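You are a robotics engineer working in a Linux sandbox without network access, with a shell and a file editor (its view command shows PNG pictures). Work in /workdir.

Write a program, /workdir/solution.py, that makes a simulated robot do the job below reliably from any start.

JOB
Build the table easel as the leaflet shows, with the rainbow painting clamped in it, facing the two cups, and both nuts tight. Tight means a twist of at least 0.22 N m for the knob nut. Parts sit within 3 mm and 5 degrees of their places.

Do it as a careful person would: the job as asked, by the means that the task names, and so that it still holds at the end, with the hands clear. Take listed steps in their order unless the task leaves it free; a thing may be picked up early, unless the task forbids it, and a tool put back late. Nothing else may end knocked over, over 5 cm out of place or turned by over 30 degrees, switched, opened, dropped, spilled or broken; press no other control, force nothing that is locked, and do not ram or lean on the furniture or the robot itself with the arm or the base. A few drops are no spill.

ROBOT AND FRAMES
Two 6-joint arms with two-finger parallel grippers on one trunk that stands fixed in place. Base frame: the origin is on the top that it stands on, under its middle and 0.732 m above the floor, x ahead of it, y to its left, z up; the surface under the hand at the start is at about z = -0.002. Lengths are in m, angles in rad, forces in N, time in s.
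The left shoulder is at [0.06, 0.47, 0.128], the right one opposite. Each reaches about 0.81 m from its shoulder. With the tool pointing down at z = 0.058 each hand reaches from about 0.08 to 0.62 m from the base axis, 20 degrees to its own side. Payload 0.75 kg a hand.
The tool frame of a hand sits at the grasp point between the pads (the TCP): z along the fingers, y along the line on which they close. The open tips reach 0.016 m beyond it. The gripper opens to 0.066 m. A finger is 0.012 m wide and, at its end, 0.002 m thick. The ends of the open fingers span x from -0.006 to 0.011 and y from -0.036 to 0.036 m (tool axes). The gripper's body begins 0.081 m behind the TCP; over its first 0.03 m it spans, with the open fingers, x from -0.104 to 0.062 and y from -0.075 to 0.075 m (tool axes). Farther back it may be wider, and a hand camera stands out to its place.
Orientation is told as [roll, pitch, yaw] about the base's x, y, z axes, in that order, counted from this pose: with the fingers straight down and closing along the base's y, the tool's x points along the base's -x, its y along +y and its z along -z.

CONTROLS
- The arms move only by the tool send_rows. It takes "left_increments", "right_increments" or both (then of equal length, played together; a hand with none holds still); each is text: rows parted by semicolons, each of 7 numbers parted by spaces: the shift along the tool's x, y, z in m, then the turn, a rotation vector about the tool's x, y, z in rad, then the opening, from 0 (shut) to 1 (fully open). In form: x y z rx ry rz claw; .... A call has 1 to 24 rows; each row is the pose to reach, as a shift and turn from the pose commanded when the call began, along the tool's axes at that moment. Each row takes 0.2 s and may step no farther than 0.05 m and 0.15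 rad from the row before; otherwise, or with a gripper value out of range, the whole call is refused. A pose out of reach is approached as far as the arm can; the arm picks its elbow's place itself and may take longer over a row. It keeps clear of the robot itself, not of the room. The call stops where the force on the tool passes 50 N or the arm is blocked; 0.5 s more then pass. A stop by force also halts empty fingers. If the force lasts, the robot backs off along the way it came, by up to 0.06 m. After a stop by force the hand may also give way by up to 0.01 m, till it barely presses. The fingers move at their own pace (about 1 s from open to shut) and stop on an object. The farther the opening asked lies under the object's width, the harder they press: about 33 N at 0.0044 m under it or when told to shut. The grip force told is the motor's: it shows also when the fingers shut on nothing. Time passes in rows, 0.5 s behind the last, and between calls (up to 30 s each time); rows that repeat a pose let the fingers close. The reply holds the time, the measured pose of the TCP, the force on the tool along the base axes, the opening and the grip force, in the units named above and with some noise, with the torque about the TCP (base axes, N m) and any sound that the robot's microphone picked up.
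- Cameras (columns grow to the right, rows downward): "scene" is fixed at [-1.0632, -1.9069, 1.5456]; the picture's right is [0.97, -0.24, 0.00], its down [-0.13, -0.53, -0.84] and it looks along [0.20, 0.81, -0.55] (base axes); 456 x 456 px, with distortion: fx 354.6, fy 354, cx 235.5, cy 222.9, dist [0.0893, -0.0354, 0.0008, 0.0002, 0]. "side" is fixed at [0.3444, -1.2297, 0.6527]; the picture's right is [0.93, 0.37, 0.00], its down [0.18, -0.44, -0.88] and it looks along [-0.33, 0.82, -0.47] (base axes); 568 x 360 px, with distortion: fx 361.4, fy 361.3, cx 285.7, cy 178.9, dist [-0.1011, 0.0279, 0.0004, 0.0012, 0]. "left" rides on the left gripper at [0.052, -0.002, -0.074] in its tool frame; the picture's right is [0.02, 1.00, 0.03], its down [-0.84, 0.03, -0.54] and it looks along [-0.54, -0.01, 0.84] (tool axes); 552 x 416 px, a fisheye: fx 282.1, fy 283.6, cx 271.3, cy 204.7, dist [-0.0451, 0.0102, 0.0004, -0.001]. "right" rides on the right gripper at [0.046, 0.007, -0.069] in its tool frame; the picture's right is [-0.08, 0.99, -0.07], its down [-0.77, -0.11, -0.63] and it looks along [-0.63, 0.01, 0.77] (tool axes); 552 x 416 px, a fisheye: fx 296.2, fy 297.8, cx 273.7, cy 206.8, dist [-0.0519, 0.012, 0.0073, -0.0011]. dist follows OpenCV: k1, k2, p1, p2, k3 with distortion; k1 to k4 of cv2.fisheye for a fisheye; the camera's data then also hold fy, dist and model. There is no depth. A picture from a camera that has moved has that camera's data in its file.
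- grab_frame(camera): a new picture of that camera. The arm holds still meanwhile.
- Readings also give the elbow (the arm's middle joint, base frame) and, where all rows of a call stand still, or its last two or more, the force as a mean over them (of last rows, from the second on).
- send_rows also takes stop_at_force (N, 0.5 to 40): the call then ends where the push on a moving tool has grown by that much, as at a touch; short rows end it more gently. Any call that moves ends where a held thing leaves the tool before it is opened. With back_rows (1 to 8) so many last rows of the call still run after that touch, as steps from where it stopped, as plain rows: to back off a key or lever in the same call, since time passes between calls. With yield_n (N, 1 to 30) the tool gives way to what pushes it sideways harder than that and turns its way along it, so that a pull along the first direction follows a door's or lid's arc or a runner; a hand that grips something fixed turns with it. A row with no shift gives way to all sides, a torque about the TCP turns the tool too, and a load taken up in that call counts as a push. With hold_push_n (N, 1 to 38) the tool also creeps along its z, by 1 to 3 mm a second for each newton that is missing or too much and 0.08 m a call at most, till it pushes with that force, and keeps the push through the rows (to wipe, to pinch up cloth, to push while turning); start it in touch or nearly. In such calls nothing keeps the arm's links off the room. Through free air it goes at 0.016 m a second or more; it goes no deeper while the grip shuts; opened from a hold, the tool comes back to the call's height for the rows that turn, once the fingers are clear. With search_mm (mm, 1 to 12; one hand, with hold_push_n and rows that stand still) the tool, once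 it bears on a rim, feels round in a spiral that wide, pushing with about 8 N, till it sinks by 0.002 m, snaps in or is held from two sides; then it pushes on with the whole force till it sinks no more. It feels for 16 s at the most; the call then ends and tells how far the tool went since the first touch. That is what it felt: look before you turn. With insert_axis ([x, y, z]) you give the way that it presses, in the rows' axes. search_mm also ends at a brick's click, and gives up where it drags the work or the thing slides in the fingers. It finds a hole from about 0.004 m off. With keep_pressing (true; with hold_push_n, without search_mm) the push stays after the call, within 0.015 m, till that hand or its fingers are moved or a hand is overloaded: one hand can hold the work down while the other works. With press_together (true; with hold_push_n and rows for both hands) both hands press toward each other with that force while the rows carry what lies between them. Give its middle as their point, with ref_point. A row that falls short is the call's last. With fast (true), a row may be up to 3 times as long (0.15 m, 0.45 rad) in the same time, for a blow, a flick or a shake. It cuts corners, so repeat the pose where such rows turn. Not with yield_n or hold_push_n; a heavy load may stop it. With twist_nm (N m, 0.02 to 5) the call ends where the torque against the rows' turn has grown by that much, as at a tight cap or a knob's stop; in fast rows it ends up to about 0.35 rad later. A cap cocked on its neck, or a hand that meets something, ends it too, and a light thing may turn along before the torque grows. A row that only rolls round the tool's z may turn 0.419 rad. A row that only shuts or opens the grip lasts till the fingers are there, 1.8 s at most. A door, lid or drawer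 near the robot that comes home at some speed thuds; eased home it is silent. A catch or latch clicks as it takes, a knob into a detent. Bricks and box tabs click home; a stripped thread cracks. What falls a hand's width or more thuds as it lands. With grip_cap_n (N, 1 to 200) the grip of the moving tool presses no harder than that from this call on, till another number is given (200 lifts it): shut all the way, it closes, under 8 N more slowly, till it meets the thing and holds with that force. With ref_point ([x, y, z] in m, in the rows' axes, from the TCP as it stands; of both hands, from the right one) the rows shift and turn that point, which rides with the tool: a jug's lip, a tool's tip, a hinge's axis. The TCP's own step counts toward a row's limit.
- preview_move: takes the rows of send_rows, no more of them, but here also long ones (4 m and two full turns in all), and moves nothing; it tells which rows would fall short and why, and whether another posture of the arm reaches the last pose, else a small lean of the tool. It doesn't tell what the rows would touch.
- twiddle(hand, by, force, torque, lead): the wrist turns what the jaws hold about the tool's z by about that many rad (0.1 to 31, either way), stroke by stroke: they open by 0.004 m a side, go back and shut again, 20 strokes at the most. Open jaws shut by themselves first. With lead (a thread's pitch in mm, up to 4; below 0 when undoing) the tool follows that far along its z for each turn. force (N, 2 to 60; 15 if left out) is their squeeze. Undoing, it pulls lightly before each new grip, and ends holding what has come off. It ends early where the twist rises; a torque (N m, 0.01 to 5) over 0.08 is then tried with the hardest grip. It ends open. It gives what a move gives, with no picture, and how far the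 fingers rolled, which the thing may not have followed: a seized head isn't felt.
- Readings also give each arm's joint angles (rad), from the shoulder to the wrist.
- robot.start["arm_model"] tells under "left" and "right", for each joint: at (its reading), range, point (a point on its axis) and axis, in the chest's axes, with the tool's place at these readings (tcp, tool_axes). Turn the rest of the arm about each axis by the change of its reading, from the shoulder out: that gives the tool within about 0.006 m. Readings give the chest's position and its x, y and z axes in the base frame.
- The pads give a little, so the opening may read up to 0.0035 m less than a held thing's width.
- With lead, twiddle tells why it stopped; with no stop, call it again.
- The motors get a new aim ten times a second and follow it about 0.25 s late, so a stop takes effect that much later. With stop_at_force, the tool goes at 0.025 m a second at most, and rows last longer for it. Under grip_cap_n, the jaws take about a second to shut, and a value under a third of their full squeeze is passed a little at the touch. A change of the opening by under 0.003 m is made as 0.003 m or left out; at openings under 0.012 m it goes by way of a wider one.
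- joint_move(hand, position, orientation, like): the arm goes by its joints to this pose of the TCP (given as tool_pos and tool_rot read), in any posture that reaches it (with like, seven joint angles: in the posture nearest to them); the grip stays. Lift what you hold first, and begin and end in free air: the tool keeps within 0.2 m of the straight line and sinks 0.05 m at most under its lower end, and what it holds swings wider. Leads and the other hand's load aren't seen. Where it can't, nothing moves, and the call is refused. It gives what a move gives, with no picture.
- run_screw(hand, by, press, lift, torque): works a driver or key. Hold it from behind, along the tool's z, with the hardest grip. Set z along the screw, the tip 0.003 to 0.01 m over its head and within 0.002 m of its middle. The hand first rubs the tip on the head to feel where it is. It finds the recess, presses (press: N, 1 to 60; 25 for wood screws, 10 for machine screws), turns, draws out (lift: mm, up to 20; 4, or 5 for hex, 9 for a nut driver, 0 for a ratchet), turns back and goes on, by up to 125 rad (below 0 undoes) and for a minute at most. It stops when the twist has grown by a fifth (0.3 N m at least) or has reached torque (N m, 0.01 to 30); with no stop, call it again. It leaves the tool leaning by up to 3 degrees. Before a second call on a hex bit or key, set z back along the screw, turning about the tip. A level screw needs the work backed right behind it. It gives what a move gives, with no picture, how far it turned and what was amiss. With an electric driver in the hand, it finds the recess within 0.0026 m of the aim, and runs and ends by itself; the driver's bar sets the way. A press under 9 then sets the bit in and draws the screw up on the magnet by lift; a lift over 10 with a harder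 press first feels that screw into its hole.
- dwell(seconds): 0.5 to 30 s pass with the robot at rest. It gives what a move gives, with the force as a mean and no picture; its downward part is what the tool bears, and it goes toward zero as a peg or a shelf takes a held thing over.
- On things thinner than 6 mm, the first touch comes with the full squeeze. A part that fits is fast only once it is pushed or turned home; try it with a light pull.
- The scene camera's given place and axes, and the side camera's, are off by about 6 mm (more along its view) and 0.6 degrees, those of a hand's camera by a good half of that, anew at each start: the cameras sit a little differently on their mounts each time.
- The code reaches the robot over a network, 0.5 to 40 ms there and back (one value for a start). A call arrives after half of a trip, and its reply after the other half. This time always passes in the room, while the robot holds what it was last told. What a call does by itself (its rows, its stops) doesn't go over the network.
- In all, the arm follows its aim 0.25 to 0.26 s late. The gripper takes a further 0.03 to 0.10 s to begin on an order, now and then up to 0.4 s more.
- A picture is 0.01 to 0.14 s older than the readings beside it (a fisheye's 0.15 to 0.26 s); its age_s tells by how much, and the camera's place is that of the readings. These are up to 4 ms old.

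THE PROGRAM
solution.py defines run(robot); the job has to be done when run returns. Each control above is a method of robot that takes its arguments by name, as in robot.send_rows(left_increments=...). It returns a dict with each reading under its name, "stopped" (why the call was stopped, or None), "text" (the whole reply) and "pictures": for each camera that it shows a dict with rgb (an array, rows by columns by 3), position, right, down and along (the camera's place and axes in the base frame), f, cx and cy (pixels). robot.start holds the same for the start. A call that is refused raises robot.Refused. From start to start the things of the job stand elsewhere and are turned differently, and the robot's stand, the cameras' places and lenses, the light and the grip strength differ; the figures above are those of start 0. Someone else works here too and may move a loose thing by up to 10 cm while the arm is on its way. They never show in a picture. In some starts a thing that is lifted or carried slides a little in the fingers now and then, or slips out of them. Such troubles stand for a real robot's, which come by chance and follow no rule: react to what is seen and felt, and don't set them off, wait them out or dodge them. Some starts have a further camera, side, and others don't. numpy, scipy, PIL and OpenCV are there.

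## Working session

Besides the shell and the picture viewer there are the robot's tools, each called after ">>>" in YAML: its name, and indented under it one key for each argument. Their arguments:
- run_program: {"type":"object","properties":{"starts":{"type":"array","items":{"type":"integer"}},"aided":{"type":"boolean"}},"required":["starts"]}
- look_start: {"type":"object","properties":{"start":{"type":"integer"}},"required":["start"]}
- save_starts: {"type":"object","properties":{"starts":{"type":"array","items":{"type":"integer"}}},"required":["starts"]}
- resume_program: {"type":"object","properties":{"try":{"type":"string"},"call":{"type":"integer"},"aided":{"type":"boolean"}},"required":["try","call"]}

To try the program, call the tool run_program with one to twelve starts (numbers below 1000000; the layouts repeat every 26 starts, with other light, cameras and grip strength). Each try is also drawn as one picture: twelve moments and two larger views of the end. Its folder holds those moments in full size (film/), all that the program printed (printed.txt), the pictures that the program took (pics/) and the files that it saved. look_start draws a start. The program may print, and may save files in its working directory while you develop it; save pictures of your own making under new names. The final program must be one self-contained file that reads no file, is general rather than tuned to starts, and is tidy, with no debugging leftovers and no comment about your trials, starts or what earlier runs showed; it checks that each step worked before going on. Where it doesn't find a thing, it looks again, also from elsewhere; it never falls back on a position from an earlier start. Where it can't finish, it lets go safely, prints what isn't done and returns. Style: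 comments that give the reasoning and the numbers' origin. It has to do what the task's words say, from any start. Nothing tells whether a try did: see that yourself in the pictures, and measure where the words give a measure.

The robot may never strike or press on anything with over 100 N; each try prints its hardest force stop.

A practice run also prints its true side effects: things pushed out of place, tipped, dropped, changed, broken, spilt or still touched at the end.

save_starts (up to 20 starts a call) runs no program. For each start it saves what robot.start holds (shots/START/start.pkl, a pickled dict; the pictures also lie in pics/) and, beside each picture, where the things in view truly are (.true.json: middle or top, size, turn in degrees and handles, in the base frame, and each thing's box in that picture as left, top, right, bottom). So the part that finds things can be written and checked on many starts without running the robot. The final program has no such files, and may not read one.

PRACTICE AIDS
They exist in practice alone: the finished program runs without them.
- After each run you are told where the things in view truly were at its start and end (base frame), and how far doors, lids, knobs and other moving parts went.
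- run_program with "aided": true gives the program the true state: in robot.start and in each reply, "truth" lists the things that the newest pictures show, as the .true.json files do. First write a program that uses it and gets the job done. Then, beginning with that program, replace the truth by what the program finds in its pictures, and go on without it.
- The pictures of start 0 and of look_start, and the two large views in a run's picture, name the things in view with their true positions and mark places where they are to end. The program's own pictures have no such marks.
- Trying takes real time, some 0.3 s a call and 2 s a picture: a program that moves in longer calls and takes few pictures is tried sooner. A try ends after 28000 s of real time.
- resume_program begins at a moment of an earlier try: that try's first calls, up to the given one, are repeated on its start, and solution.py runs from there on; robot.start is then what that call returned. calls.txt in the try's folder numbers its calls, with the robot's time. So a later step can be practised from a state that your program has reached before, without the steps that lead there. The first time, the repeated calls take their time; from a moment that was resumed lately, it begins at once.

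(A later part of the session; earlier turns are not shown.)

```bash
cd /workdir && cat src/l_hand.py
```

```text
# ----------------------------------------------------------------------------
# Taking, setting down and fitting parts
# ----------------------------------------------------------------------------

IN_HAND = ((0.7, 0.7), (5, 8), (8, 30))      # mm and degrees by which a held part may have slid


class Fitter(Bench):
    setbacks = 0       # how often the step in hand has failed

    def handling(self, part, *custom):
        """After a setback the costs are shaken up, so that the same thing isn't tried again and again."""
        handling = Handling(part, self.arms, self.ground, *custom)
        handling.holding += self.random.uniform(0, 0.5 * min(self.setbacks, 4), handling.holding.shape)
        return handling

    def reach(self, arm, part, hold, opening, out, beyond=0.0, push=4 * MM):
        """Bring the tool to a pose on a part, looking twice more on the way in. Tells how far short it stopped."""
        self.park(arm.other)
        arm.grip(opening)
        self.go(arm, arm.postures(moved(part.T @ hold, STANDOFF * out))[0])
        for _ in range(2):
            picture = arm.picture()
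            self.review(picture, but=[part])
            quality = self.track(picture, part, AT_REST[:1 if part.seat else 2])
            if quality is not None and quality < 0.4 and not part.seat:
                raise Trouble(f"the {part.name} is no longer where it was")
            start = moved(part.T @ hold, STANDOFF * out)
            if max(arm.miss(start, [PAD], out)) > 2 * MM:
                arm.settle(start, -out, [PAD], 1 * MM)
        arm.release = opening
        return STANDOFF - arm.glide(start, -out, STANDOFF + beyond, 8 * MM, push)

    def pinch(self, part, arm, grasp):
        size = self.belief.size
        hold = part.kind.grasps(size)[grasp]
        LOG("take", arm.side, part.name, part.kind.pads[grasp][:3, 3] * 1e3, hold[:3, 2], hold[:3, 0])
        if self.reach(arm, part, hold, part.kind.openings(size)[grasp], withdrawal(part.T @ hold)) < 3 * MM:
            arm.shut()
        LOG("gone", gap(part.T @ hold, arm.T) * 1e3, "width", round(arm.width * 1e3, 1))
        # The pads give by up to 3.5 mm.
        if not -4.5 * MM < arm.width - part.kind.widths[grasp] * size < 1 * MM:
            raise Trouble(f"the fingers didn't close on the {part.name}")

    def take(self, part, arm, grasp):
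        """Pinch a part and count it as the hand's load. Closing centres it between the pads and squares it to them."""
        self.pinch(part, arm, grasp)
        pad = scaled(part.kind.pads[grasp], self.belief.size)
        actual = pad @ small(gap(np.eye(4), inv(part.T @ pad) @ arm.T @ shift(*PAD)) * [1, 0, 1, 0, 1, 0])
        part.put(arm.T @ shift(*PAD) @ inv(actual), spread((1.5, 0.3, 1.5), (1.5, 2, 1), actual), arm)
        arm.load = part

    def pick_up(self, handling, costs):
        """Lift a part off the table by the cheapest grasp. Tells the arm."""
        arm, grasp = handling.best(costs)
        self.take(handling.part, arm, grasp)
        arm.straight(moved(arm.T, 1.5 * STANDOFF * Z))
        self.check_hold(arm)
        return arm

    def check_hold(self, arm, picture=None):
        picture = picture or arm.picture()
        self.review(picture, but=[arm.load])
        return self.track(picture, arm.load, IN_HAND)

    def let_go(self, arm):
        """Open the hand and draw it back."""
        opening, arm.load, arm.release = arm.release, None, None
        arm.wish = arm.posture      # take the push off first, or the hand would spring forward
        arm.grip(opening)
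        arm.straight(moved(arm.T, STANDOFF * withdrawal(arm.T)), 0.2)

    def set_down(self, arm, T):
        part = arm.load
        self.go(arm, arm.postures(moved(T, 1.5 * STANDOFF * Z) @ inv(part.value))[0])
        self.check_hold(arm)
        start = moved(T, 10 * MM * Z) @ inv(part.value)
        arm.settle(start, -Z, [PAD], 2 * MM)
        arm.glide(start, -Z, 11 * MM, 4 * MM, push=3 * MM)
        Rest(part.shape, T[2, :3]).put(part, T, 3, 3)
        self.let_go(arm)

    def put_aside(self, arm):
        """Set down what the hand holds, however it holds it."""
        self.park(arm.other)
        handling = self.handling(arm.load, arm.load.kind.alike @ inv(arm.load.value), arm.release)
        handling.holding[self.arms.index(arm.other)] = np.inf
        spot, costs = handling.stopover(self.random)
        self.set_down(handling.best(costs)[0], spot)

    def drag(self, part):
        """Slide a part toward more room and easier reach (0.35 m from a shoulder), under the shut fingertips."""
        body, ground = part.body, self.ground
        shifts = self.random.uniform(-0.09, 0.09, (300, 3)) * [1, 1, 0]
        swept = body.world(part.shape.sparse) + np.linspace(0, shifts, 10)[:, :, None]
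        gaps = ground.chart.read(ground.gaps(ground.clutter, self.belief.bodies(but=[part])), swept).min(2)
        out = cdist((body.middle + shifts)[:, :2], [arm.kin.shoulder[:2] for arm in self.arms]).min(1)
        lack = np.maximum(np.minimum(gaps[0], 5 * MM) - gaps.min(0), 0)
        by = shifts[(15 * lack - 2 * np.minimum(gaps[-1], 0.03) + abs(out - 0.35)).argmin()]
        plumb = body.middle * [1, 1, 0] + np.outer(np.arange(0, 0.2, 0.5 * MM), Z)
        top = plumb[body.distance(plumb) < 0][-1]
        tools = np.array([inv(part.T) @ pose(rot(a * Z) @ rot(lean * DEG * X) @ TOOL_DOWN, top + 8 * MM * Z) @ roll @ shift(*-TIP)
                          for a in np.arange(12) * math.pi / 6 for lean in (10, 28, 42, 52) for roll in ring(4)])
        handling = self.handling(part, tools)
        costs = handling.at([part.T, moved(part.T, by)], [0 * Z]).max(0) + handling.slant([part.T])[0]
        arm, k = handling.best(costs + handling.holding)
        LOG("drag", arm.side, part.name, by * 1e3, (part.T @ tools[k])[:3, 2])
        self.reach(arm, part, tools[k], 0.0, Z, 14 * MM)
        part.put(moved(part.T, by), spread((6, 6, 2), (2, 2, 10), part.level()))
        arm.straight(moved(arm.sent, by), 0.2)
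        self.let_go(arm)

    def ways_to_raise(self, part):
        """For each edge of a lying painting that a hand could lift: the cost, the arm, its hold and the painting's poses."""
        half, up = PAINTING.high * self.belief.size, np.sign(part.T[2, 1]) * Y
        for edge in (X, -X, Z, -Z):
            pivot, axis = shift(*-half * (edge + up)), np.cross(edge, up)
            poses = [part.T @ pivot @ turn(a * axis) @ inv(pivot) for a in np.linspace(0, math.acos(part.T[2, :3] @ edge), 21)]
            # Both tips start 3 mm too high: one over the top, the other 2 mm off the edge and 10 mm lower.
            beside, across = half * (edge + up) + (2 * edge - 7 * up) * MM, unit(10 * up - 65 * edge)
            square = np.column_stack([axis, across, np.cross(axis, across)])
            holds = np.array([pose(square @ rot(lean * DEG * Y), beside + OPEN / 2 * across) @ shift(5.5 * MM * np.sign(lean))
                              @ roll @ shift(*-TIP) for lean in (0, -18, 18, -35, 35) for roll in ring(2)])
            handling = self.handling(part, holds, OPEN)
            costs = handling.at(poses[::2], [0 * Z]).max(0) + 3 * handling.slant(poses)[0] + handling.holding
            # The shorter the painting is across the pivot, the less the lift asks of friction.
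            costs += half @ abs(edge) / (10 * MM) + (self.ground.chart.read(self.ground.clutter, apply(part.T, beside)) < 5 * MM)
            LOG("  edge", edge, part.T[:3, :3] @ edge, costs[0], level=2)
            if np.isfinite(costs.min()):
                arm, k = handling.best(costs)
                yield costs.min(), arm, holds[k], poses

    def stand_up(self, part, arm, hold, poses):
        """Tip a lying painting onto an edge, since it is wider than the hand opens.

        One fingertip presses on its top and draws it against the other, which lifts it by friction. For that the
        squeeze has to be about as hard as the press, so the fingers keep on closing, with a capped force.
        """
        LOG("stand up", arm.side, (part.T @ hold)[:3])
        self.reach(arm, part, hold, OPEN, Z, 9 * MM, push=6 * MM)
        hold, press = inv(poses[0]) @ arm.T, gap(arm.T, arm.sent)[:3]
        ahead = unit(gap(poses[0], poses[-1])[:3] * [1, 1, 0])
        lifter = -np.sign(arm.T[:3, 1] @ ahead) * Y
        # Pushing the pivot ahead makes the table's friction help. At the end the arm mustn't be left sprung.
        pushes = np.outer(np.interp(range(21), (0, 2, 10, 17), (0, 9, 9, 3)) * MM, ahead) + np.linspace(1.3 * press, 0.7 * press, 21)
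        part.fall()
        arm.grip(arm.width - 7 * MM, grip_cap_n=12)
        for some in np.split(np.arange(1, 21), 4):
            LOG("  tip", arm.width * 1e3, DEV['reply'][arm.side + '_grasp_force'], DEV['reply'][arm.side + '_contact_force'], gap(arm.T, arm.sent) * 1e3, TR('paint'))
            tools = np.array([moved(poses[i] @ hold @ shift(*lifter * (OPEN - arm.width) / 2), pushes[i]) for i in some])
            arm.opening = arm.width - 5 * MM
            arm.play(arm.postures(tools)[0])
        part.put(poses[-1], spread(10, 10))
        self.let_go(arm)

    def fetch(self, seats):
        """Take up the part, with the grasp, that suits one of these seats best. Tells the arm and the seat."""
        kind = seats[0].kind
        loose = [part for part in self.parts if part.kind is kind and not part.seat]
        if not any(part.known for part in loose):
            self.search(loose[0])
        # Of two alike parts, the one farther in goes first, and to the seat that is farther from the other one.
        known = sorted((part for part in loose if part.known), key=lambda part: abs(part.T[1, 3]))
        part = known[self.setbacks // 2 % len(known)]
        seat = max(seats, key=lambda seat: sum(norm(gap(seat.T, other.T)[:3]) for other in known if other is not part))
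        for _ in range(6):
            self.inspect(part)
            handling = self.handling(part)
            here = handling.on_table(part.T) + handling.holding
            finish = handling.in_seat(seat).min(0)
            spot, by_table = handling.stopover(self.random, here, finish)
            LOG("fetch", part.name, "direct", (here + finish).min(), "by table", by_table.min(), "here", here.min(), "finish", finish.min())
            if (here + finish).min() < by_table.min():
                return self.pick_up(handling, here + finish), seat
            if np.isfinite(by_table.min()) or not np.isfinite(finish.min()):
                self.set_down(self.pick_up(handling, by_table), spot)
            elif kind.name == "painting" and abs(part.T[2, 1]) > 0.7 and (ways := list(self.ways_to_raise(part))):
                self.stand_up(part, *min(ways, key=lambda way: way[0])[1:])
            else:
                self.drag(part)
        raise Trouble(f"no grasp of the {part.name} suits its place")

    def doubt(self, part, seat):
        """How unsure it is, across the way in, where a held part's guides are against what they are to meet."""
        across, doubts = np.eye(3) - np.outer(seat.way, seat.way), []
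        for point, host in zip(seat.guides(seat.before(seat.depth)), [host.part for host in seat.hosts] or [self.base]):
            A = across @ twists(shift(*-point))[:3] @ (part.jacobian() - host.jacobian())
            doubts.append(math.sqrt(np.trace(A @ self.belief.cov @ A.T)))
        return max(doubts)

    def watch(self, arm, seat, eyes):
        """Have the other hand look at the held part and its seat together: then the arms' errors drop out."""
        mouth = seat.guides(seat.before(seat.depth))
        points = (mouth[:, None] + 14 * MM * np.vstack([np.eye(3), -np.eye(3)])).reshape(-1, 3)
        picture = self.view(points, 0.11 + norm(mouth[-1] - mouth[0]) / 3, elevation=(5, 70), unlike=eyes[-2:]) or arm.picture()
        eyes.append(picture.eye)
        self.check_hold(arm, picture)

    def carry(self, arm, seat):
        """Bring the held part before its seat, in that one of its alike poses which suits the arm best."""
        part, space = arm.load, Space(arm, self.ground, but=[arm.load], other_arm=False)
        stages = np.array([seat.before(back) for back in np.linspace(0, seat.depth + STANDOFF, 6)])
        postures, margin = arm.postures(stages[:, None] @ part.kind.alike @ inv(part.value))
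        # The balls that stand for the hand are up to 2 mm stouter than it is.
        gaps = np.min([space.clearance(stage, arm.release, reaching_in=True) for stage in postures], 0) + 2 * MM
        costs = strain(margin.min(0) + 0.03) + np.where(gaps > 0, 2 * MM / (abs(gaps) + 0.2 * MM), np.inf)
        if not np.isfinite(costs.min()):
            raise Trouble(f"as it is held now, the {part.name} can't be put in")
        part.relabel(inv(part.kind.alike[costs.argmin()]))
        self.go(arm, postures[-1, costs.argmin()])

    def check_face(self, arm):
        """From behind, the painting looks the same either way up. So the other hand has a look at its face."""
        part, flip = arm.load, turn(math.pi * Y)
        picture = self.close_up(part, (-5, 45), side=-part.T[:3, 1])
        if not picture:
            raise Trouble("no hand finds a place to look at the painting's face from")
        quality = self.track(picture, part, IN_HAND) or 0
        part.relabel(flip)
        if (self.track(picture, part, IN_HAND) or 0) > quality + 0.08:
            raise Trouble("the painting is upside down")
        part.relabel(flip)

    def insert(self, arm, seat):
        """Put the held part into its seat. Where it meets an edge on the way, back off and look again."""
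        def tool(back, aside=0.0):
            return moved(seat.before(back), aside * self.base.T[:3, 1]) @ inv(part.value)

        self.carry(arm, seat)
        part, eyes, run_up = arm.load, [], 5 * MM
        if part.name == "painting":
            self.check_face(arm)
        for _ in range(6):
            self.check_hold(arm)
            for look in range(5):
                guides = seat.guides(part.value)
                across, along = arm.miss(tool(seat.depth + run_up), guides, seat.way)
                LOG("insert miss", round(across * 1e3, 1), round(along * 1e3, 1), "doubt", round(self.doubt(part, seat) * 1e3, 2))
                if self.base.missed:
                    self.inspect(self.base)
                    across = np.inf
                if across > 15 * MM:
                    self.park(arm.other)
                    self.carry(arm, seat)
                    guides = seat.guides(part.value)
                if across > 0.7 * MM or along > 3 * MM:
                    arm.settle(tool(seat.depth + run_up), seat.way, guides, (0.5 if look else 1.5) * MM)
                if look and across < 3 * MM and self.doubt(part, seat) < (0.4 + 0.15 * look) * MM:
                    break
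                self.watch(arm, seat, eyes)
            for end, aside in seat.narrows * self.belief.size:
                gone = arm.glide(tool(seat.depth, aside), seat.way, end, 3 * MM, push=6 * MM)
                LOG("entered", round(gone * 1e3, 1), "of", round(end * 1e3, 1))
                if gone < end - 1 * MM:
                    break
            else:
                part.seat, seat.part, seat.checked = seat, part, False
                arm.glide(tool(0, aside / 2), seat.way, 1 * MM, 8 * MM)
                LOG("short", np.array(seat.offset()) * 1e3)
                return self.leave(arm)
            LOG("blocked at", gap(seat.before(seat.depth), part.T) * 1e3, DEV['reply'][arm.side + '_contact_force'], arm.other.picture() and '')
            arm.straight(tool(seat.depth + run_up), 0.1)
            self.unsettle()
        raise Trouble(f"the {part.name} doesn't go in")

    def leave(self, arm):
        """Let go of a part that has gone in."""
        arm.load.seat.expect(max(arm.load.seat.offset()[0], 0))
        self.unsettle()
        self.let_go(arm)

    def press(self, seat):
        """Push a peg home with the shut fingertips."""
        end = PEG.low[2] * self.belief.size * Z
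        tools = np.array([pose(rot(a * Z) @ rot(lean * DEG * X), end - 3 * MM * Z) @ roll @ shift(*-TIP)
                          for a in np.arange(16) * math.pi / 8 for lean in (20, 35, 50) for roll in ring(2)])
        handling = self.handling(seat.part, tools)
        arm, k = handling.best(handling.at([seat.part.T], [-STANDOFF * seat.way])[0] + handling.holding)
        LOG("press", arm.side, tools[k][:3, 2])
        # The tips start 3 mm off the peg, and go on to 2.5 mm beyond where it should end, as the upright yields.
        self.reach(arm, seat.part, tools[k], 0.0, -seat.way, seat.offset()[0] + 5.5 * MM, push=7 * MM)
        arm.straight(moved(arm.T, -6 * MM * seat.way), 0.1)
        self.let_go(arm)
        seat.expect(0)
        self.unsettle()
```

```bash
cd /workdir && cat src/m_job.py
```

```text
# ----------------------------------------------------------------------------
# The job
# ----------------------------------------------------------------------------

FOOTPRINT = Shape([box(100, (-112, 70), (0, BEAM_TOP))], step=12 * MM)
# Where the beam should stand for both hands to reach every seat (m ahead of the robot), going by the
# grasp planner: with the cups toward the robot, and with the cups away from it.
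STANDS = ((-90 * DEG, 0.22, 0.29), (90 * DEG, 0.19, 0.26))
STROKE = 5.4       # rad: the range of the hand's roll, less a margin


class Job(Fitter):

    def __init__(self, robot):
        super().__init__(robot)
        self.steps = leaflet_steps(self.base)
        self.seats = [seat for seats in self.steps.values() for seat in seats]
        self.plan = [("find the parts", self.survey), ("bring the base within reach", self.place_base)]
        for name in self.steps:
            self.plan.append((f"fit the {name}" + "s" * (name in PAIRS), partial(self.complete, name)))
        self.plan += [("check the finished easel", self.last_check), ("clear the hands", self.stand_clear)]

    def misplacement(self, places):
        """0 for the best place (x, y, yaw) of the base, 1 at the edge of those that will do."""
        x, y, yaw = np.moveaxis(places, -1, 0)
        off = np.min([np.linalg.norm([(2 * x - near - far) / (far - near), y / 0.05, wrap(yaw - facing) / (20 * DEG)], axis=0)
                      for facing, near, far in STANDS], 0)
        # A hand has to point straight down from 35 mm over its nut, which with a large kit takes all its reach.
        kin, post = self.arms[0].kin, POSTS[1] * MM * self.belief.size
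        rise = self.steps["nut"][0].ideal[2, 3] + 35 * MM + kin.hand - apply(self.belief.stand.T, kin.shoulder)[2]
        out = np.hypot(x + post * abs(np.cos(yaw)) - kin.shoulder[0], abs(y) - post * abs(np.sin(yaw)) + kin.shoulder[1])
        return np.maximum(off, 1.4 + (np.hypot(out, rise) - kin.upper - kin.fore) / (20 * MM))

    def base_route(self):
        """Poses through which to slide the base to a good place, past the boards and as few parts as can be."""
        chart, size, base = self.ground.chart, self.belief.size, self.base
        points = np.dstack([chart.grid, np.zeros(chart.grid.shape[:2])])
        loose = [part for part in self.parts[1:] if part.known and not part.seat]
        layers = [self.ground.gaps(self.ground.clutter, self.belief.fixed)]
        layers += [part.body.distance(points + part.body.middle * Z) for part in loose]
        rim = FOOTPRINT.points[FOOTPRINT.points[:, 2] == 0] @ [size, size * 1j, 0]
        now = np.r_[base.T[:2, 3], heading(base.T[:3, 0])]

        def along(routes):
            corners = np.concatenate([np.tile(now, (len(routes), 1, 1)), routes.reshape(-1, 3, 3)], 1)
            return np.concatenate([np.linspace(corners[:, i], corners[:, i + 1], 7, axis=1) for i in range(3)], 1)

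        def cost(routes):
            places = along(routes)
            swept = (places[..., :2] @ [1, 1j])[..., None] + rim * np.exp(1j * places[..., 2:])
            cells = np.stack([swept.real, swept.imag], -1)
            gaps = np.array([chart.read(layer, cells).min(2) for layer in layers])
            lack = np.maximum(np.minimum(gaps[:, :, :1] - 2 * MM, 12 * MM) - gaps, 0).max(2)
            length = abs(np.diff(swept, axis=1)).max(2).sum(1)
            return lack[0] / (3 * MM) + (lack[1:] > 0).sum(0) + 2 * self.misplacement(places[:, -1]) ** 2 + 3 * length, lack

        facing, near, far = self.random.choice(STANDS, 1500).T
        ends = np.c_[self.random.uniform(near, far), 0 * near, now[2] + wrap(facing - now[2])]
        shares = np.sort(np.c_[self.random.uniform(size=(len(ends), 3, 2)), np.ones((len(ends), 3, 1))]).transpose(0, 2, 1)
        routes = (now + shares * (ends - now)[:, None]).reshape(-1, 9)
        route = seek(lambda routes: cost(routes)[0], routes, [0.04, 0.04, 0.2] * 2 + [0.02, 0.02, 0.1], self.random)
        LOG("route", now, route, cost(route[None])[0], cost(route[None])[1].ravel() * 1e3)
        return ([shift(x, y) @ turn(yaw * Z) for x, y, yaw in along(route[None])[0]],
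                [part for part, lack in zip(loose, cost(route[None])[1][1:, 0]) if lack > 0])

    def place_base(self):
        """The tops of the uprights are within both hands' reach only with the base near the robot and square to it."""
        for _ in range(12):
            if self.misplacement(np.r_[self.base.T[:2, 3], heading(self.base.T[:3, 0])]) < 1.2:
                return
            route, in_the_way = self.base_route()
            if in_the_way:
                self.inspect(in_the_way[0])
                handling = self.handling(in_the_way[0])
                spot, costs = handling.stopover(self.random, handling.on_table(handling.part.T) + handling.holding,
                                                keep_out=[Body(FOOTPRINT, T, 1.3 * self.belief.size) for T in route[::2]])
                self.set_down(self.pick_up(handling, costs), spot)
            else:
                self.slide_base(route)
        raise Trouble("the base can't be brought within reach")

    def slide_base(self, route):
        """Slide the base by a side rail, as far along the route as one grasp allows."""
        handling = self.handling(self.base)
        costs = np.maximum.accumulate(handling.at(route, [0 * Z]) + handling.slant(route) + handling.holding)
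        last = max(np.isfinite(costs.min((1, 2))).sum() - 1, 1)
        arm, grasp = handling.best(costs[last])
        self.take(self.base, arm, grasp)
        hold = inv(route[0]) @ arm.T
        arm.follow(arm.postures(np.array(route[:last + 1]) @ hold)[0], 0.25)
        self.base.kind.rests[0].put(self.base, route[last], 6, 4)
        self.let_go(arm)
        self.inspect(self.base)

    def look_at(self, seat, eyes):
        """Measure a fitted part: at home if it is to be seen there, else along the way in. Tells whether it was seen."""
        part, last = seat.part, max(seat.offset()[0], 0)
        points = Body(part.shape, seat.before(last / 2), self.belief.size).world(part.shape.sparse)
        end_on = [points.mean(0) - seat.way] * 3      # from there it wouldn't show how far in the part is
        picture = self.view(points, 0.09 + part.shape.radius + last / 2, elevation=(3, 65), unlike=eyes[-2:] + end_on)
        if not picture:
            raise Trouble(f"no hand finds a place to look at the {part.name} from")
        eyes.append(picture.eye)
        self.review(picture, but=[part])
        before, best = self.belief.save(), (0.5, None)
        for back in [seat.thread, last, *np.linspace(0, seat.depth, 3 + int(seat.depth / (12 * MM)))]:
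            seat.expect(back)
            quality = self.track(picture, part) or 0
            if quality > best[0]:
                best = quality + 0.08, self.belief.save()
            self.belief.restore(before)
            if quality > 0.65:
                break
        self.belief.restore(best[1] or before)
        LOG("look_at", part.name, round(best[0] - 0.08, 2), np.array(seat.offset()) * [1e3, 1e3, 1 / DEG], TRUE(seat))
        return best[1] is not None

    def check(self, seat):
        """Make sure that a part sits within the 3 mm and 5 degrees allowed, less what the measurement may err."""
        part, eyes, sightings = seat.part, [], 0
        for look in range(4):
            if self.look_at(seat, eyes):
                sightings += 1
                short, across, turned = seat.offset()
                if part.name == "peg" and short > (1 + 0.5 * look) * MM:
                    self.press(seat)
                elif short < seat.thread + 2.4 * MM and across < 2.6 * MM and turned < 4.5 * DEG or part.name == "peg":
                    seat.checked = True
                    return
            if look == 1:
                self.inspect(self.base)
                self.unsettle()
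        later = [other for other in self.seats[self.seats.index(seat):] if other.part and other.kind is not seat.kind]
        if later or seat.strokes:
            raise Trouble(f"the {part.name} is built in, but isn't in its place")
        if sightings > 1:
            return self.refit(seat)
        part.fall()
        part.seat = seat.part = None
        raise Trouble(f"the {part.name} isn't in its place")

    def refit(self, seat):
        """Take a part that sits askew or short of home, draw it out and put it in again."""
        part, handling = seat.part, self.handling(seat.part)
        arm, grasp = handling.best(handling.at([part.T], [0 * Z])[0] + handling.in_seat(seat)[0] + handling.holding)
        self.take(part, arm, grasp)
        arm.glide(seat.before(0) @ inv(part.value), -seat.way, seat.depth + 10 * MM, 8 * MM, push=8 * MM)
        if seat.offset()[0] < seat.depth:
            raise Trouble(f"the {part.name} doesn't come out")
        part.seat = seat.part = None
        self.unsettle()
        self.insert(arm, seat)

    def hold_base(self, arm):
        handling = self.handling(self.base)
        handling.holding[self.arms.index(arm.other)] = np.inf
        self.pinch(self.base, *handling.best(handling.at([self.base.T], [0 * Z])[0] + handling.holding))
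        self.unsettle()

    def tighten(self, seat):
        """Turn a nut by some strokes. The first six run it down, in a grip too light to harm the thread.

        Then the other hand holds the base, or the easel would turn along, and they go on in twos, firmly.
        """
        def tool(up):
            # At this height the tips hold the nut all the way down and still clear the head rail by 5 mm.
            T = pose(TOOL_DOWN, seat.before(14 * MM + up)[:3, 3])
            return T @ turn((-STROKE / 2 - arm.postures(T)[0][5]) * Z)

        arm, firmly = min(self.arms, key=lambda arm: norm(seat.T[:3, 3] - arm.kin.shoulder)), seat.strokes >= 6
        if seat.strokes > 24:
            raise Trouble("the nut doesn't get tight")
        (self.hold_base if firmly else self.park)(arm.other)
        arm.grip(56 * MM)
        self.go(arm, arm.postures(tool(STANDOFF))[0])
        for _ in range(2 if firmly else 6 - seat.strokes):
            self.review(arm.picture())
            arm.release = arm.opening
            arm.settle(tool(0), -Z, [PAD], 1 * MM)
            seat.strokes += 1
            if firmly:
                over = self.pull_tight(arm)
                seat.thread, seat.checked = seat.thread * (not over), not over
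            else:
                arm.shut(6)
                over = arm.roll(STROKE, twist_nm=0.15)["stopped"]
                seat.strokes = 6 if over else seat.strokes
            LOG("stroke", seat.strokes, round(arm.q[5], 2), round(arm.width * 1e3, 1), gap(seat.T, arm.T)[:3] * 1e3, TRUE(seat))
            arm.wish = arm.posture
            arm.grip(arm.release)
            arm.straight(moved(arm.T, 15 * MM * Z))
            arm.release = None
            seat.expect(max(seat.thread - seat.strokes * STROKE / (2 * math.pi) * PITCH * MM, 0))
            self.unsettle()
            arm.regain_aim()
            if not seat.thread:
                break
            arm.follow([arm.postures(tool(STANDOFF))[0]], 1.1)
            if over:
                break
        if firmly:
            self.let_go(arm.other)

    def pull_tight(self, arm):
        """One firm stroke, step by step. Tells whether the nut got tight in it.

        The hand's roll tells the twist, less what the joint's own friction shows when it turns empty.
        """
        def twist(angle):
            return arm.roll(angle)[arm.side + "_torque"][2]

        friction, twists = np.mean([twist(0.05) for _ in range(4)]), np.zeros(1)
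        arm.shut()
        # Once the nut is down the twist grows by 0.6 N m a rad. It is read to 0.025: three times over 0.3 is no chance.
        while arm.wish[5] < STROKE / 2 - 0.1 and arm.width > 22 * MM:
            twists = np.append(twists, twist(0.3 if twists[-1] < 0.1 else 0.07) - friction)
            LOG("  pull", round(friction, 2), twists[-1:], round(arm.width * 1e3, 1), level=2)
            if sum(twists[-5:] > 0.3) > 2 or twists[-1] > 0.45:
                return True
        return False

    def complete(self, name):
        """Do one step of the leaflet, or what is left of it."""
        seats = self.steps[name]
        for _ in range(40):
            unchecked = [seat for seat in self.seats if seat.part and not seat.checked]
            empty = [seat for seat in self.seats[:self.seats.index(seats[-1]) + 1] if not seat.part]
            slack = [seat for seat in seats if seat.thread]
            if self.base.missed:
                self.inspect(self.base)
            elif unchecked:
                self.check(unchecked[-1])
            elif empty or slack:
                MARK(name)
                if empty:
                    self.insert(*self.fetch([seat for seat in empty if seat.kind is empty[0].kind]))
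                else:
                    self.tighten(slack[0])
                # The pegs sit loosely, and walk outward whenever the frame is handled.
                for seat in self.steps["peg"]:
                    seat.checked &= name in ("peg", "cup")
            else:
                return
        raise Trouble(f"the {name} doesn't stay in its place")

    def last_check(self):
        for seat in self.steps["peg"]:
            self.press(seat)
        for seat in self.seats:
            seat.checked = False
        self.complete("cup")

    def stand_clear(self):
        for arm in self.arms:
            self.park(arm)

    def free_hands(self):
        """After a setback: leave a part that has gone in where it is, and set any other one down."""
        for arm in self.arms:
            part = arm.load
            if part is self.base:
                part.kind.rests[0].put(part, shift(*part.T[:2, 3]) @ turn(heading(part.T[:3, 0]) * Z), 6, 4)
                part.missed = True
            elif part and part.seat:
                self.leave(arm)
            elif part:
                arm.shut()
                self.put_aside(arm)
            if arm.release is not None:
                self.let_go(arm)

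    def work(self):
        """Go through the plan. A step that fails is taken up again where it stands, eight times at the most."""
        while self.plan and self.setbacks < 8:
            name, step = self.plan[0]
            try:
                self.free_hands()
                MARK(name)
                step()
                self.plan, self.setbacks = self.plan[1:], 0
            except Trouble as trouble:
                print(f"Setback ({name}): {trouble}.")
                LOG("TROUBLE", trouble)
                self.setbacks += 1


def run(robot):
    job = Job(robot)
    job.work()
    undone = [name for name, _ in job.plan[:-1]]
    if job.plan:
        job.plan, job.setbacks = job.plan[-1:], 0
        job.work()
    print("Not done: " + ", ".join(undone) + "." if undone else "The easel is built and both nuts are tight.")
```

```bash
cd /workdir && cat src/j_plan.py src/k_look.py
```

```text
# ----------------------------------------------------------------------------
# The kinds of parts: how they lie, where they are held, and where they go
# ----------------------------------------------------------------------------

def ring(count, axis=Z):
    return [turn(axis * 2 * math.pi * i / count) for i in range(count)]


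class Kind:
    """rests: how such a part usually lies. odd: its other axes that may be up after a fall.
    alike: turns that leave it the same. guides: its points that have to meet their counterparts, in mm.
    pinches: point, closing axis, width, the side that the fingers come from (or any), and a cost.
    From that side the tips end 7 mm past the point, however the hand leans.
    """

    def __init__(self, name, shape, rests, odd, alike, guides, pinches):
        self.name, self.shape, self.alike, self.guides = name, shape, np.array(alike), np.array(guides) * MM
        self.rests = [Rest(shape, *rest) for rest in rests]
        self.odd = [Rest(shape, up, 0, (1, 2), sum(self.alike[:, :3, :3] @ up @ up > 0.99) % 12) for up in odd]
        grasps, up = {}, self.rests[0].R[2]
        level = [same for same in alike if abs(up @ same[:3, :3] @ up) > 0.99]      # the others would only tip the fingers
        for (point, closing, width, side, cost), same, sign in itertools.product(pinches, level, (1, -1)):
            square = pose(frame(np.roll(closing, 1), np.cross(sign * closing, np.roll(closing, 1))))
            for tool in ring(24, closing) @ square:
                across, _, ahead = -side @ tool[:3, :3]
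                if ahead > -0.01:
                    T = same @ moved(tool, (point + side * (7 * ahead + 6 * abs(across) - 7)) * MM)
                    grasps[(T.round(5) + 0.0).tobytes()] = T, width * MM, cost
        self.pads, self.widths, self.costs = [np.array(column) for column in zip(*grasps.values())]

    def grasps(self, size):
        """The tool's pose in the part's axes for each grasp."""
        return scaled(self.pads, size) @ shift(*-PAD)

    def openings(self, size):
        return np.minimum(self.widths * size + 12 * MM, OPEN)


def scaled(T, size):
    T = np.array(T)
    T[..., :3, 3] *= size
    return T


FLAT, SAME, ANY = (0.3, 0.3), ring(1), np.zeros(3)
ENDS_AND_FACES = [a @ b for a in ring(2) for b in ring(2, X)]
MIDDLE, HOLES = [(0, 0, 0)], [(x, 0, 0) for x in POSTS]
KINDS = {kind.name: kind for kind in (
    Kind("base", BASE, [(Z,)], [], SAME, MIDDLE,
         [((x, y, z), X, 22, Z, cost) for x in (-89.25, 89.25) for y, z, cost in ((54, 13, 0), (-75, 23, 1))]),
    Kind("clamp bar", CLAMP_BAR, [(Z, -1, (3, 5))], [-Z, Y, -Y, X, -X], SAME, HOLES,
         [((x, -13, 9.5), Y, 54, Z, abs(x) / 100) for x in (0, -22, 22, -42, 42, -72, 72)]
         + [((x, -13, 2.5), Y, 54, -Z, 1) for x in (-72, 72)]
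         + [((x, y, 6), Z, 12, np.sign(y) * Y, 1) for x in (-42, 42) for y in (7, -33)]),
    Kind("ledge", LEDGE, [(Z,)], [-Z, unit((0, -11, -29)), Y, -Y, X, -X], SAME, HOLES,
         [((x, 1.5, 24), Y, 25, Z, abs(x) / 40) for x in (0, -30, 30, -56, 56, -66, 66, -76, 76)]
         + [((x, -13, 6), Y, 54, -Z, 2) for x in (-72, 72)]
         + [((x, y, width / 2), Z, width, np.sign(y) * Y, 2) for x in (0, -76, 76) for y, width in ((7, 32), (-35, 21))]),
    Kind("upright", UPRIGHT, [(X, 14, (4, 3)), (X, 2, (4, 3))], [Y], ring(2), MIDDLE,
         [(2 * side + z * Z, closing, width, side, abs(z - 115) / 50)
          for z in (100, 115, 135, 160) for closing, width, side in ((Y, 14, ANY), (X, 20, Y))]),
    Kind("foot rail", FOOT_RAIL, [(Z, 0, FLAT, 2)], [Y], ENDS_AND_FACES, HOLES,
         [((x, 0, 1.5), Y, 32, Z, x / 60) for x in (0, 30, 56, 66, 76)] + [((0, 4, 0), Z, 16, Y, 0)]),
    Kind("painting", PAINTING, [(Z, 3, (4, 1)), (Y, 2, (3, 4), 2), (-Y, 2, (3, 4))], [-Z, X, -X], SAME,
         [(x, 0, -51) for x in POSTS],
         [((x, 0, z), Y, 16, ANY, abs(x) / 100) for x in (0, -26, 26, -52, 52) for z in (-40, 0, 40) if z or abs(x) > 50]),
    Kind("head rail", HEAD_RAIL, [(Z, 0, FLAT, 2)], [Y], ENDS_AND_FACES, HOLES,
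         [((x, 0, 3.3), Y, 26, Z, x / 100) for x in (0, 20, 38)] + [((0, 3, 0), Z, 12, Y, 0)]),
    Kind("nut", NUT, [(Z, 0, FLAT, 0)], [-Z, X], ring(12), [(0, 0, -7)], [((0, 0, 3), Y, 30, Z, 0), ((0, 0, -2.5), Y, 30, -Z, 1)]),
    Kind("cup", CUP, [(Z, 0, FLAT, 0)], [-Z, X], ring(12), MIDDLE, [((0, 0, 22), Y, 36, ANY, 0), ((0, 0, 14), Y, 36, -Z, 1)]),
    # The tips have to pass a peg's axis, but stay above the rails of its cradle, 5 mm below that.
    # Where the hand has to lean across the cradle, it takes the peg by its ends.
    Kind("peg", PEG, [(X, 8, (1.5, 1)), (X, 0, (1, 1))], [Z], ring(24), [(0, 0, 19)],
         [((4.2, 0, -13), Y, 16, X, 0), ((1.8, 0, -2.5), Z, 43, X, 1)]),
)}


class Part(Thing):
    def __init__(self, belief, kind):
        super().__init__(belief, kind.name, kind.shape)
        self.kind, self.seat, self.missed, self.tumbled = kind, None, False, False

    @property
    def rests(self):
        """The ways in which it may lie, going by what is known."""
        ups = self.kind.alike[:, :3, :3] @ self.T[2, :3]
        return [rest for rest in self.kind.odd if self.known and max(ups @ rest.R[2]) > 0.95] or self.kind.rests

    def fall(self):
        """Till it has been seen again, a part that was lost counts as lying right below."""
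        self.put(Rest(self.shape, self.T[2, :3]).at(self.body.middle[:2], 0, self.belief.size), spread(20, 20))
        self.tumbled = True


class Seat:
    """A part's place on the base, in mm, and the play that it has there. It goes in along way for depth mm.

    narrows are the stages that it has to pass before it may be let go: how far in each one ends, and how far
    toward the easel's back to aim in it. hosts are the seats of the parts that its guides meet (without any,
    that is the base). The uprights stand loosely and lean, and each seat goes along with its hosts.
    """

    def __init__(self, base, name, place, depth, narrows, hosts=(), way=-Z, R=None, play=0.6, thread=0):
        self.base, self.kind, self.local, self.play = base, KINDS[name], pose(R, np.array(place) * MM), play
        self.length, self.narrows, self.hosts, self.local_way = depth * MM, np.array(narrows) * MM, hosts, way
        self.part, self.checked = None, False
        self.thread, self.strokes = thread * MM, 0       # the most that is left to screw down; it is 0 once tight

    @property
    def ideal(self):
        return self.base.T @ scaled(self.local, self.base.belief.size)

    @property
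    def way(self):
        return self.base.T[:3, :3] @ self.local_way

    @property
    def depth(self):
        return self.length * self.base.belief.size

    def guides(self, T):
        return apply(T, self.kind.guides * self.base.belief.size)

    @property
    def T(self):
        if not self.hosts:
            return self.ideal
        ideal = self.guides(self.ideal)
        real = np.array([apply(host.part.T @ inv(host.ideal), point) for host, point in zip(self.hosts, ideal)])
        return nudged(self.ideal, np.r_[(real - ideal).mean(0), skew(ideal, real - ideal) * Z])

    def jacobian(self):
        J, points = self.base.jacobian(), self.guides(self.ideal)
        if not self.hosts:
            return J
        moves = np.array([twists(shift(*-point))[:3] @ (host.part.jacobian() - J) for host, point in zip(self.hosts, points)])
        return J + twists(shift(*points.mean(0))) @ np.vstack([moves.mean(0), np.outer(Z, skew(points, moves))])

    def before(self, distance):
        """The part's pose this far short of home."""
        seat = copy.copy(self)
        seat.local = moved(self.local, -distance / self.base.belief.size * self.local_way)
        return seat.T

    def expect(self, distance):
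        """Take the part to be this far short of home. Its far ends may be 1.5 mm off, and a nut anywhere on its thread."""
        play = spread(self.play + self.thread / (3 * MM) * Z, 1.5 * MM / self.kind.shape.radius / DEG)
        self.part.put(self.before(distance), play, self)

    def offset(self):
        """How far the part is short of home, how far it is off the way in, and how far it is turned."""
        off = gap(self.part.T, self.T)
        return off[:3] @ self.way, norm(np.cross(off[:3], self.way)), norm(off[3:])


def skew(points, moves):
    """How far the line from the first point to the last turns about z when they move a little."""
    span = points[-1] - points[0]
    return np.cross(Z, span) @ (moves[-1] - moves[0]) / max(span @ span, 1e-9)


def leaflet_steps(base):
    """The seats, step by step. Each height follows from the parts below it."""
    tip, peg, shoulder = SOCKET_FLOOR + np.array([STUD_TIP, PEG_HOLE, SHOULDER])
    ledge = peg + 8
    groove, clamp = ledge + 14, ledge + 14 + 102
    past_shoulders = [(tip - shoulder + 10, 0)]
    past_wall_then_lip = [(5, -2), (14, 2)]       # the groove is only 2 mm wider than the painting is thick
    uprights = [Seat(base, "upright", (x, 0, SOCKET_FLOOR), BEAM_TOP - SOCKET_FLOOR, [(10, 0)], play=0.3) for x in POSTS]
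    shelf = [Seat(base, "ledge", (0, 0, ledge), tip - ledge, past_shoulders, uprights)]
    steps = [uprights,
             [Seat(base, "foot rail", (0, 0, BEAM_TOP + 8), tip - BEAM_TOP, past_shoulders, uprights)],
             [Seat(base, "peg", (72 * side, 0, peg), 19, [(12, 0)], [upright], -side * X, frame(-side * X, Z), (0.5, 0.5, 1.5))
              for side, upright in zip((-1, 1), uprights)],
             shelf,
             [Seat(base, "painting", (0, -20, groove + 51), 18, past_wall_then_lip, shelf * 2, play=(1.5, 1, 0.5))],
             [Seat(base, "clamp bar", (0, 0, clamp), tip - clamp, past_shoulders, uprights)],
             [Seat(base, "head rail", (0, 0, shoulder + 6), tip - shoulder, [(10, 0)], uprights)],
             [Seat(base, "nut", (x, 0, shoulder + 19), tip - shoulder - 12, [(5, 0)], [upright], thread=THREAD)
              for x, upright in zip(POSTS, uprights)],
             [Seat(base, "cup", (x, y, RECESS_FLOOR), TRAY_TOP - RECESS_FLOOR, [(5, 0)]) for x, y in RECESSES]]
    return {seats[0].kind.name: seats for seats in steps}


STANDOFF = 30 * MM      # free moves begin and end this far from a grasp or a seat
REGRASP = 3             # setting a part down to take it anew costs as much as a very poor grasp


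def strain(margin):
    """The cost of working this near to a joint's limit."""
    return np.where(margin > 0.04, 0.05 / np.maximum(margin, 0.04), np.inf)


def withdrawal(T):
    """The way by which open fingers leave a part: back along the tool, and up."""
    return unit(Z - T[..., :3, 2])


class Handling:
    """Which arm takes a part and how, and where it has to be set down on the way to be taken anew.

    Costs are tables by arm and grasp; infinite means that it can't be done. The grasps are those of the
    part's kind, unless other poses of the tool (in the part's axes) and an opening are given.
    """

    def __init__(self, part, arms, ground, grasps=None, opening=0.0):
        self.part, self.arms, self.ground, self.size = part, arms, ground, part.belief.size
        self.grasps, self.openings, costs = part.kind.grasps(self.size), part.kind.openings(self.size), part.kind.costs
        if grasps is not None:
            self.grasps, self.openings, costs = grasps, np.full(len(grasps), opening), np.zeros(len(grasps))
        self.spaces = [Space(arm, ground, but=[part], other_arm=False) for arm in arms]
        body, self.holding = Body(part.shape, np.eye(4), self.size), np.tile(costs, (len(arms), 1)).astype(float)
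        for (a, arm), g in itertools.product(enumerate(arms), range(len(self.grasps))):
            balls = arm.hand_balls(self.openings[g])
            if (body.distance(apply(self.grasps[g], balls[:, :3])) < balls[:, 3] + 1 * MM).any():
                self.holding[a, g] = np.inf

    def at(self, poses, shifts, allowed=None):
        """Costs of holding the part at each of these poses and at these shifts from it, and of letting go there."""
        allowed = np.isfinite(self.holding if allowed is None else self.holding + allowed)
        costs = np.full((len(poses), *allowed.shape), np.inf)
        for (a, space), opening in itertools.product(enumerate(self.spaces), set(self.openings)):
            g = np.flatnonzero(allowed[a] & (self.openings == opening))
            if not len(g):
                continue
            tools = (np.array(poses)[:, None] @ self.grasps[g]).reshape(-1, 4, 4)
            _, first, same = np.unique(tools.reshape(-1, 16).round(4) + 0.0, axis=0, return_index=True, return_inverse=True)
            tools = np.array([tools[first]] * (len(shifts) + 3))
            tools[3:, :, :3, 3] += np.array(shifts)[:, None]
            tools[1:3, :, :3, 3] += np.multiply.outer([0.4 * STANDOFF, STANDOFF], withdrawal(tools[0]))
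            postures, margin = space.arm.postures(tools)
            cost = strain(margin.min(0)) + np.where(np.ptp(postures, axis=0).max(1) > 2, np.inf, 0)
            gaps = np.full(len(cost), 1.0)
            for stage in postures:
                k = np.flatnonzero(np.isfinite(cost) & (gaps > 1.2 * MM))
                if len(k):
                    gaps[k] = np.minimum(gaps[k], space.clearance(stage[k], opening, reaching_in=True))
            cost += np.where(gaps > 1.2 * MM, 1 * MM / np.maximum(gaps, MM), np.inf)
            lack = -space.arm.kin.elbow_room(tools[0])
            for k in np.flatnonzero(np.isfinite(cost) & (lack > 0)):
                cost[k] += lack[k] / (20 * MM) if space.arm.allowed(postures[0, k], opening) else np.inf
            costs[:, a, g] = cost[same.ravel()].reshape(len(poses), -1)
        return costs

    def slant(self, poses):
        """On the table, a grasp from straight above is the surest."""
        return 1 + (np.array(poses)[:, None] @ self.grasps)[:, None, :, 2, 2]

    def on_table(self, T, allowed=None):
        return (self.at([T], [1.5 * STANDOFF * Z], allowed) + self.slant([T]))[0]

    def in_seat(self, seat, allowed=None):
        """Costs for each of the part's alike poses in a seat."""
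        back = np.linspace(0, seat.depth + STANDOFF, 3 + int(seat.depth / 0.03))[1:]
        return self.at(seat.T @ self.part.kind.alike, np.outer(back, -seat.way), allowed)

    def spots(self, random, keep_out=()):
        """Poses in which the part could be set down, and the costs of holding it there going by reach alone."""
        chart, part = self.ground.chart, self.part
        room = self.ground.gaps(self.ground.room, [*part.belief.bodies(but=[part]), *keep_out])
        free = chart.grid[(room > 20 * MM) & (abs(chart.grid - [0.3, 0]) < [0.25, 0.5]).all(2)]
        # It is put on an odd side only where it may have to be turned over, and then at a cost.
        usual = part.kind.rests
        rests = [Rest(part.shape, rest.R[2]) for rest in usual + part.kind.odd * bool(part.parent or part.rests != usual)]
        poses = np.array([rests[i % len(rests)].at(xy, random.uniform(0, 2 * math.pi), self.size)
                          for i, xy in enumerate(random.choice(free, 3000))])
        outline = part.shape.sparse * self.size @ poses[:, :3, :3].transpose(0, 2, 1) + poses[:, None, :3, 3]
        room = chart.read(room, outline).min(1)
        k = np.flatnonzero(room > 12 * MM)[:500]
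        costs = np.full((len(k), *self.holding.shape), np.inf)
        for a, arm in enumerate(self.arms):
            tools, balls = poses[k, None] @ self.grasps, arm.hand_balls(OPEN)
            ok = np.isfinite(self.holding[a]) & (tools[..., 2, 2] < 0.1)
            ok[ok] = (tools[ok][:, 2, :3] @ balls[:, :3].T + tools[ok][:, 2, 3:] - balls[:, 3]).min(1) > 1.2 * MM
            costs[:, a][ok] = strain(np.minimum(*[arm.postures(shift(z=up) @ tools[ok])[1] for up in (0, 0.06)]) - 0.04)
        far = np.linalg.norm(poses[k, :2, 3] - part.T[:2, 3], axis=1)
        return poses[k], costs + self.slant(poses[k]) + (15 * MM / room[k] + far + (k % len(rests) >= len(usual)))[:, None, None]

    def stopover(self, random, here=0.0, finish=0.0, keep_out=()):
        """The best spot to set the part down on, and the costs of going by way of it.

        here and finish are the costs of taking it up now and of its last move; it may need three spots in all.
        Whether the hand has room is slow to work out, so that is done only for the spot that seems best so far.
        """
        (poses, spots), tried = self.spots(random, keep_out), []
        while len(tried) < 80:
            to_go = finish
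            for _ in range(3):
                onward = spots + REGRASP + (spots + self.holding + to_go).min((1, 2), keepdims=True)
                to_go = np.minimum(finish, onward.min(0))
            k = (here + onward).min((1, 2)).argmin()
            if k in tried:
                return poses[k], here + onward[k]
            tried.append(k)
            spots[k] = np.maximum(spots[k], self.on_table(poses[k], spots[k]))
        return None, self.holding + np.inf

    def best(self, costs):
        """The arm and the grasp that cost least."""
        if not np.isfinite(costs.min()):
            raise Trouble(f"no hand has a way to handle the {self.part.name}")
        a, grasp = np.unravel_index(costs.argmin(), costs.shape)
        return self.arms[a], grasp


# ----------------------------------------------------------------------------
# Moving about and looking
# ----------------------------------------------------------------------------

PAIRS = ("upright", "nut", "cup", "peg")
AT_REST = ((0.1, 0.05), (3, 3))       # mm and degrees by which a part may have moved: hardly, or by a nudge
PARKED = -20       # degrees: turned outward, an arm is out of the other's way
# Inward turn, reach, height, tilt and roll of the first pictures: a near ring and a far one. The hands
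# stay as high as they start, and roll so that the fingers don't hide the same things each time.
SURVEY = ([(inward, 0.2, 0.28, -20, roll) for inward, roll in ((-35, 0), (10, 20), (50, -20), (92, 0))]
          + [(inward, 0.33, 0.29, -3, roll) for inward, roll in ((80, 20), (55, -20), (28, 20), (0, -20), (-28, 0))])


class Bench:
    """The robot at its table, and all that it knows of what lies there."""

    def __init__(self, robot):
        self.belief, self.ground, self.random = Belief(), Ground(), np.random.default_rng(0)
        self.arms = [Arm(robot, self.belief, side) for side in ("left", "right")]
        self.arms[1].other, self.arms[0].other = self.arms
        self.parts = [Part(self.belief, kind) for kind in KINDS.values() for _ in range(1 + (kind.name in PAIRS))]
        self.base = self.parts[0]
        self.belief.fixed = [Body(shape, shift(*arm.kin.shoulder[:2])) for arm in self.arms for shape in (ARM_PLATE, ARM_COLUMN)]
        self.belief.fixed += [Body(MAST, np.eye(4)), Body(WALL, np.eye(4))]

    def try_to_go(self, arm, posture):
        arm.regain_aim()
        for margin in (20 * MM, 12 * MM, 5 * MM):
            path = Space(arm, self.ground).path(arm.posture, posture, margin, self.random)
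            if path:
                arm.trim = np.zeros(6)
                arm.follow(path, 0.7 if arm.load else 1)
                return True
        return False

    def go(self, arm, posture):
        if not self.try_to_go(arm, posture):
            raise Trouble(f"the {arm.side} arm finds no clear way")

    def park(self, arm):
        if travel(arm.posture, arm.above(PARKED)) > 0.1:
            self.go(arm, arm.above(PARKED))

    def view(self, points, distance, arms=None, **wishes):
        """A picture of these points, taken by the nearer free hand that can get at them; None if neither can."""
        free = arms or [arm for arm in self.arms if not arm.load]
        for farther, arm in itertools.product((1, 1.3, 1.7, 2.3), sorted(free, key=lambda a: norm(points.mean(0) - a.kin.shoulder))):
            space = Space(arm, self.ground, other_arm=bool(arm.other.load))
            for posture in space.viewpoints(points, farther * distance, self.random, **wishes)[:1]:
                if not arm.other.load:
                    self.park(arm.other)
                if self.try_to_go(arm, posture):
                    if arm.opening < OPEN:
                        arm.grip(OPEN)
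                    return arm.picture()
        LOG("no view")
        return None

    def track(self, picture, part, slack=AT_REST):
        """Fit a part where it is thought to be; failing that, allow for ever more movement (mm, degrees).

        Tells how well it fits, or None if the picture shows too little of it.
        """
        before, best = self.belief.save(), (0, None)
        for i, (mm, degrees) in enumerate(slack):
            part.may_have_moved(mm, degrees)
            fit = Fit(picture, part)
            if fit.count < 12 and i == 0:
                return None
            # The least movement that explains the picture is the likeliest. Gloss and shade can spoil the colours.
            quality = fit.quality and fit.quality * (0.4 + 0.6 * fit.colour_match()) - 0.04 * i - 0.1 * max(0, norm(fit.x) - 4)
            LOG("  fit", part.name, mm, fit.count, round(quality, 2), round(norm(fit.x), 1), level=2)
            if quality > best[0]:
                fit.accept()
                best = quality, self.belief.save()
            self.belief.restore(before)
            if quality > 0.8:
                break
        if best[0] > 0.5:
            self.belief.restore(best[1])
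        return best[0]

    def review(self, picture, but=()):
        """Fit the parts nearby: they tell where the camera is. A loose one that is missing is sought round its place."""
        for part in self.parts:
            if part.known and not part.tumbled and part not in (*but, picture.arm.other.load) and prominence(picture, part.body) > 0.5:
                quality = self.track(picture, part, AT_REST[:1 if part.seat else 2])
                if quality is not None and quality < 0.35 and part.parent is None and prominence(picture, part.body) > 2:
                    middle = part.body.middle[:2]
                    part.missed = not self.detect(part, [picture], middle - 0.13, middle + 0.13, 0.66)
                    LOG("missing", part.name, round(quality, 2), part.missed, (part.body.middle[:2] - middle) * 1e3)

    def unsettle(self):
        """After the easel has been touched, its parts may be anywhere within their play."""
        self.base.may_have_moved(1, 0.7)
        for part in self.parts:
            if part.seat and part.parent is part.seat:
                part.seat.expect(max(part.seat.offset()[0], 0) if part.seat.thread or not part.seat.checked else 0)

    def detect(self, part, pictures, low=BENCH[0], high=BENCH[1], least=0.58):
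        chart = Chart(pictures, np.maximum(low, BENCH[0]), np.minimum(high, BENCH[1]))
        rests = part.kind.rests + part.kind.odd if part.tumbled else part.rests
        candidates = [c for rest in rests for c in chart.candidates(rest, self.belief.size, 3 + 6 // len(rests))]
        return choose(part, sorted(candidates, key=lambda c: -c[0]), pictures, least=least)

    def survey(self):
        """Find everything, and learn the arms' errors from seeing the same parts in many postures."""
        for arm in self.arms:
            self.park(arm)
        pictures = []
        for arm in self.arms:
            for place in SURVEY:
                self.go(arm, arm.above(*place))
                pictures.append(arm.picture())
            learn_camera(arm, pictures[-len(SURVEY):])
        # Till the errors are known the pictures disagree by centimetres, so the base is sought in each alone.
        rest, unlearnt = self.base.kind.rests[0], self.belief.cov.copy()
        candidates = [c for picture in pictures for c in Chart([picture], *BENCH, 6 * MM).candidates(rest, 1, 2)]
        if not choose(self.base, sorted(candidates, key=lambda c: -c[0])[:8], pictures, mm=30):
            raise Trouble("the base is nowhere to be seen")
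        # That first step was too large for a linear filter: keep where it led, but learn the certainty anew.
        self.belief.cov = unlearnt
        rest.put(self.base, self.base.T, 30, 8)
        examine(self.base, pictures, 10)
        self.belief.fixed += find_leaflets(pictures)
        for part in self.parts[1:]:
            self.detect(part, pictures)
        self.ground.update(pictures, self.belief.bodies())
        for arm in self.arms:
            eyes = []
            for _ in range(4):
                picture = self.view(self.base.body.world(BASE.sparse), 0.22, [arm], unlike=eyes)
                if picture:
                    self.review(picture)
                    eyes.append(picture.eye)

    def close_up(self, part, elevation=(45, 85), **wishes):
        picture = self.view(part.body.world(part.shape.sparse), 0.1 + part.shape.radius, elevation=elevation, **wishes)
        if picture:
            self.review(picture, but=[part])
        return picture

    def inspect(self, part):
        """Look at a loose part from close by. If it has fallen, has been moved or was never found, search for it."""
        part.missed, middle = False, part.body.middle
        picture = part.known and not part.tumbled and self.close_up(part)
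        if picture:
            # From afar a part's two ends can be mixed up, so other poses get their chance too.
            quality = self.track(picture, part) or 0
            if self.detect(part, [picture], middle[:2] - 0.06, middle[:2] + 0.06, max(0.6, quality + 0.02)) or quality > 0.6:
                return
            LOG("lost", part.name, quality)
        self.search(part)

    def search(self, part):
        """Look round where the part was last, then all over the table."""
        places = [np.array([x, y, 0]) for y in np.linspace(-0.56, 0.56, 6) for x in (0.13, 0.35, 0.57)]
        last = part.body.middle * [1, 1, 0]
        places = [last] * 3 * part.known + sorted(places, key=lambda place: norm(place - last))
        part.tumbled, pictures = True, []
        for place in places:
            patch = place + 0.1 * np.array([[x, y, 0.2] for x in (-1, 0, 1) for y in (-1, 0, 1)])
            picture = self.view(patch, 0.24, elevation=(50, 88), unlike=[p.eye for p in pictures[-2:]])
            if picture:
                pictures = pictures[-2:] + [picture]
                self.review(picture)
                if self.detect(part, pictures, place[:2] - 0.25, place[:2] + 0.25) and self.identify(part):
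                    return
        raise Trouble(f"a {part.name} is nowhere to be seen")

    def identify(self, part):
        """From above, a part looks much the same on several of its sides. Views from lower down tell them apart."""
        pictures, middle = [], part.body.middle[:2]
        for elevation in ((50, 85), (20, 45), (20, 45)):
            pictures += filter(None, [self.close_up(part, elevation, unlike=[picture.eye for picture in pictures])])
        part.tumbled = not self.detect(part, pictures, middle - 0.05, middle + 0.05, 0.6)
        LOG("identified", part.name, not part.tumbled, part.body.middle * 1e3, part.T[2, :3], TR(part.name))
        return not part.tumbled
```

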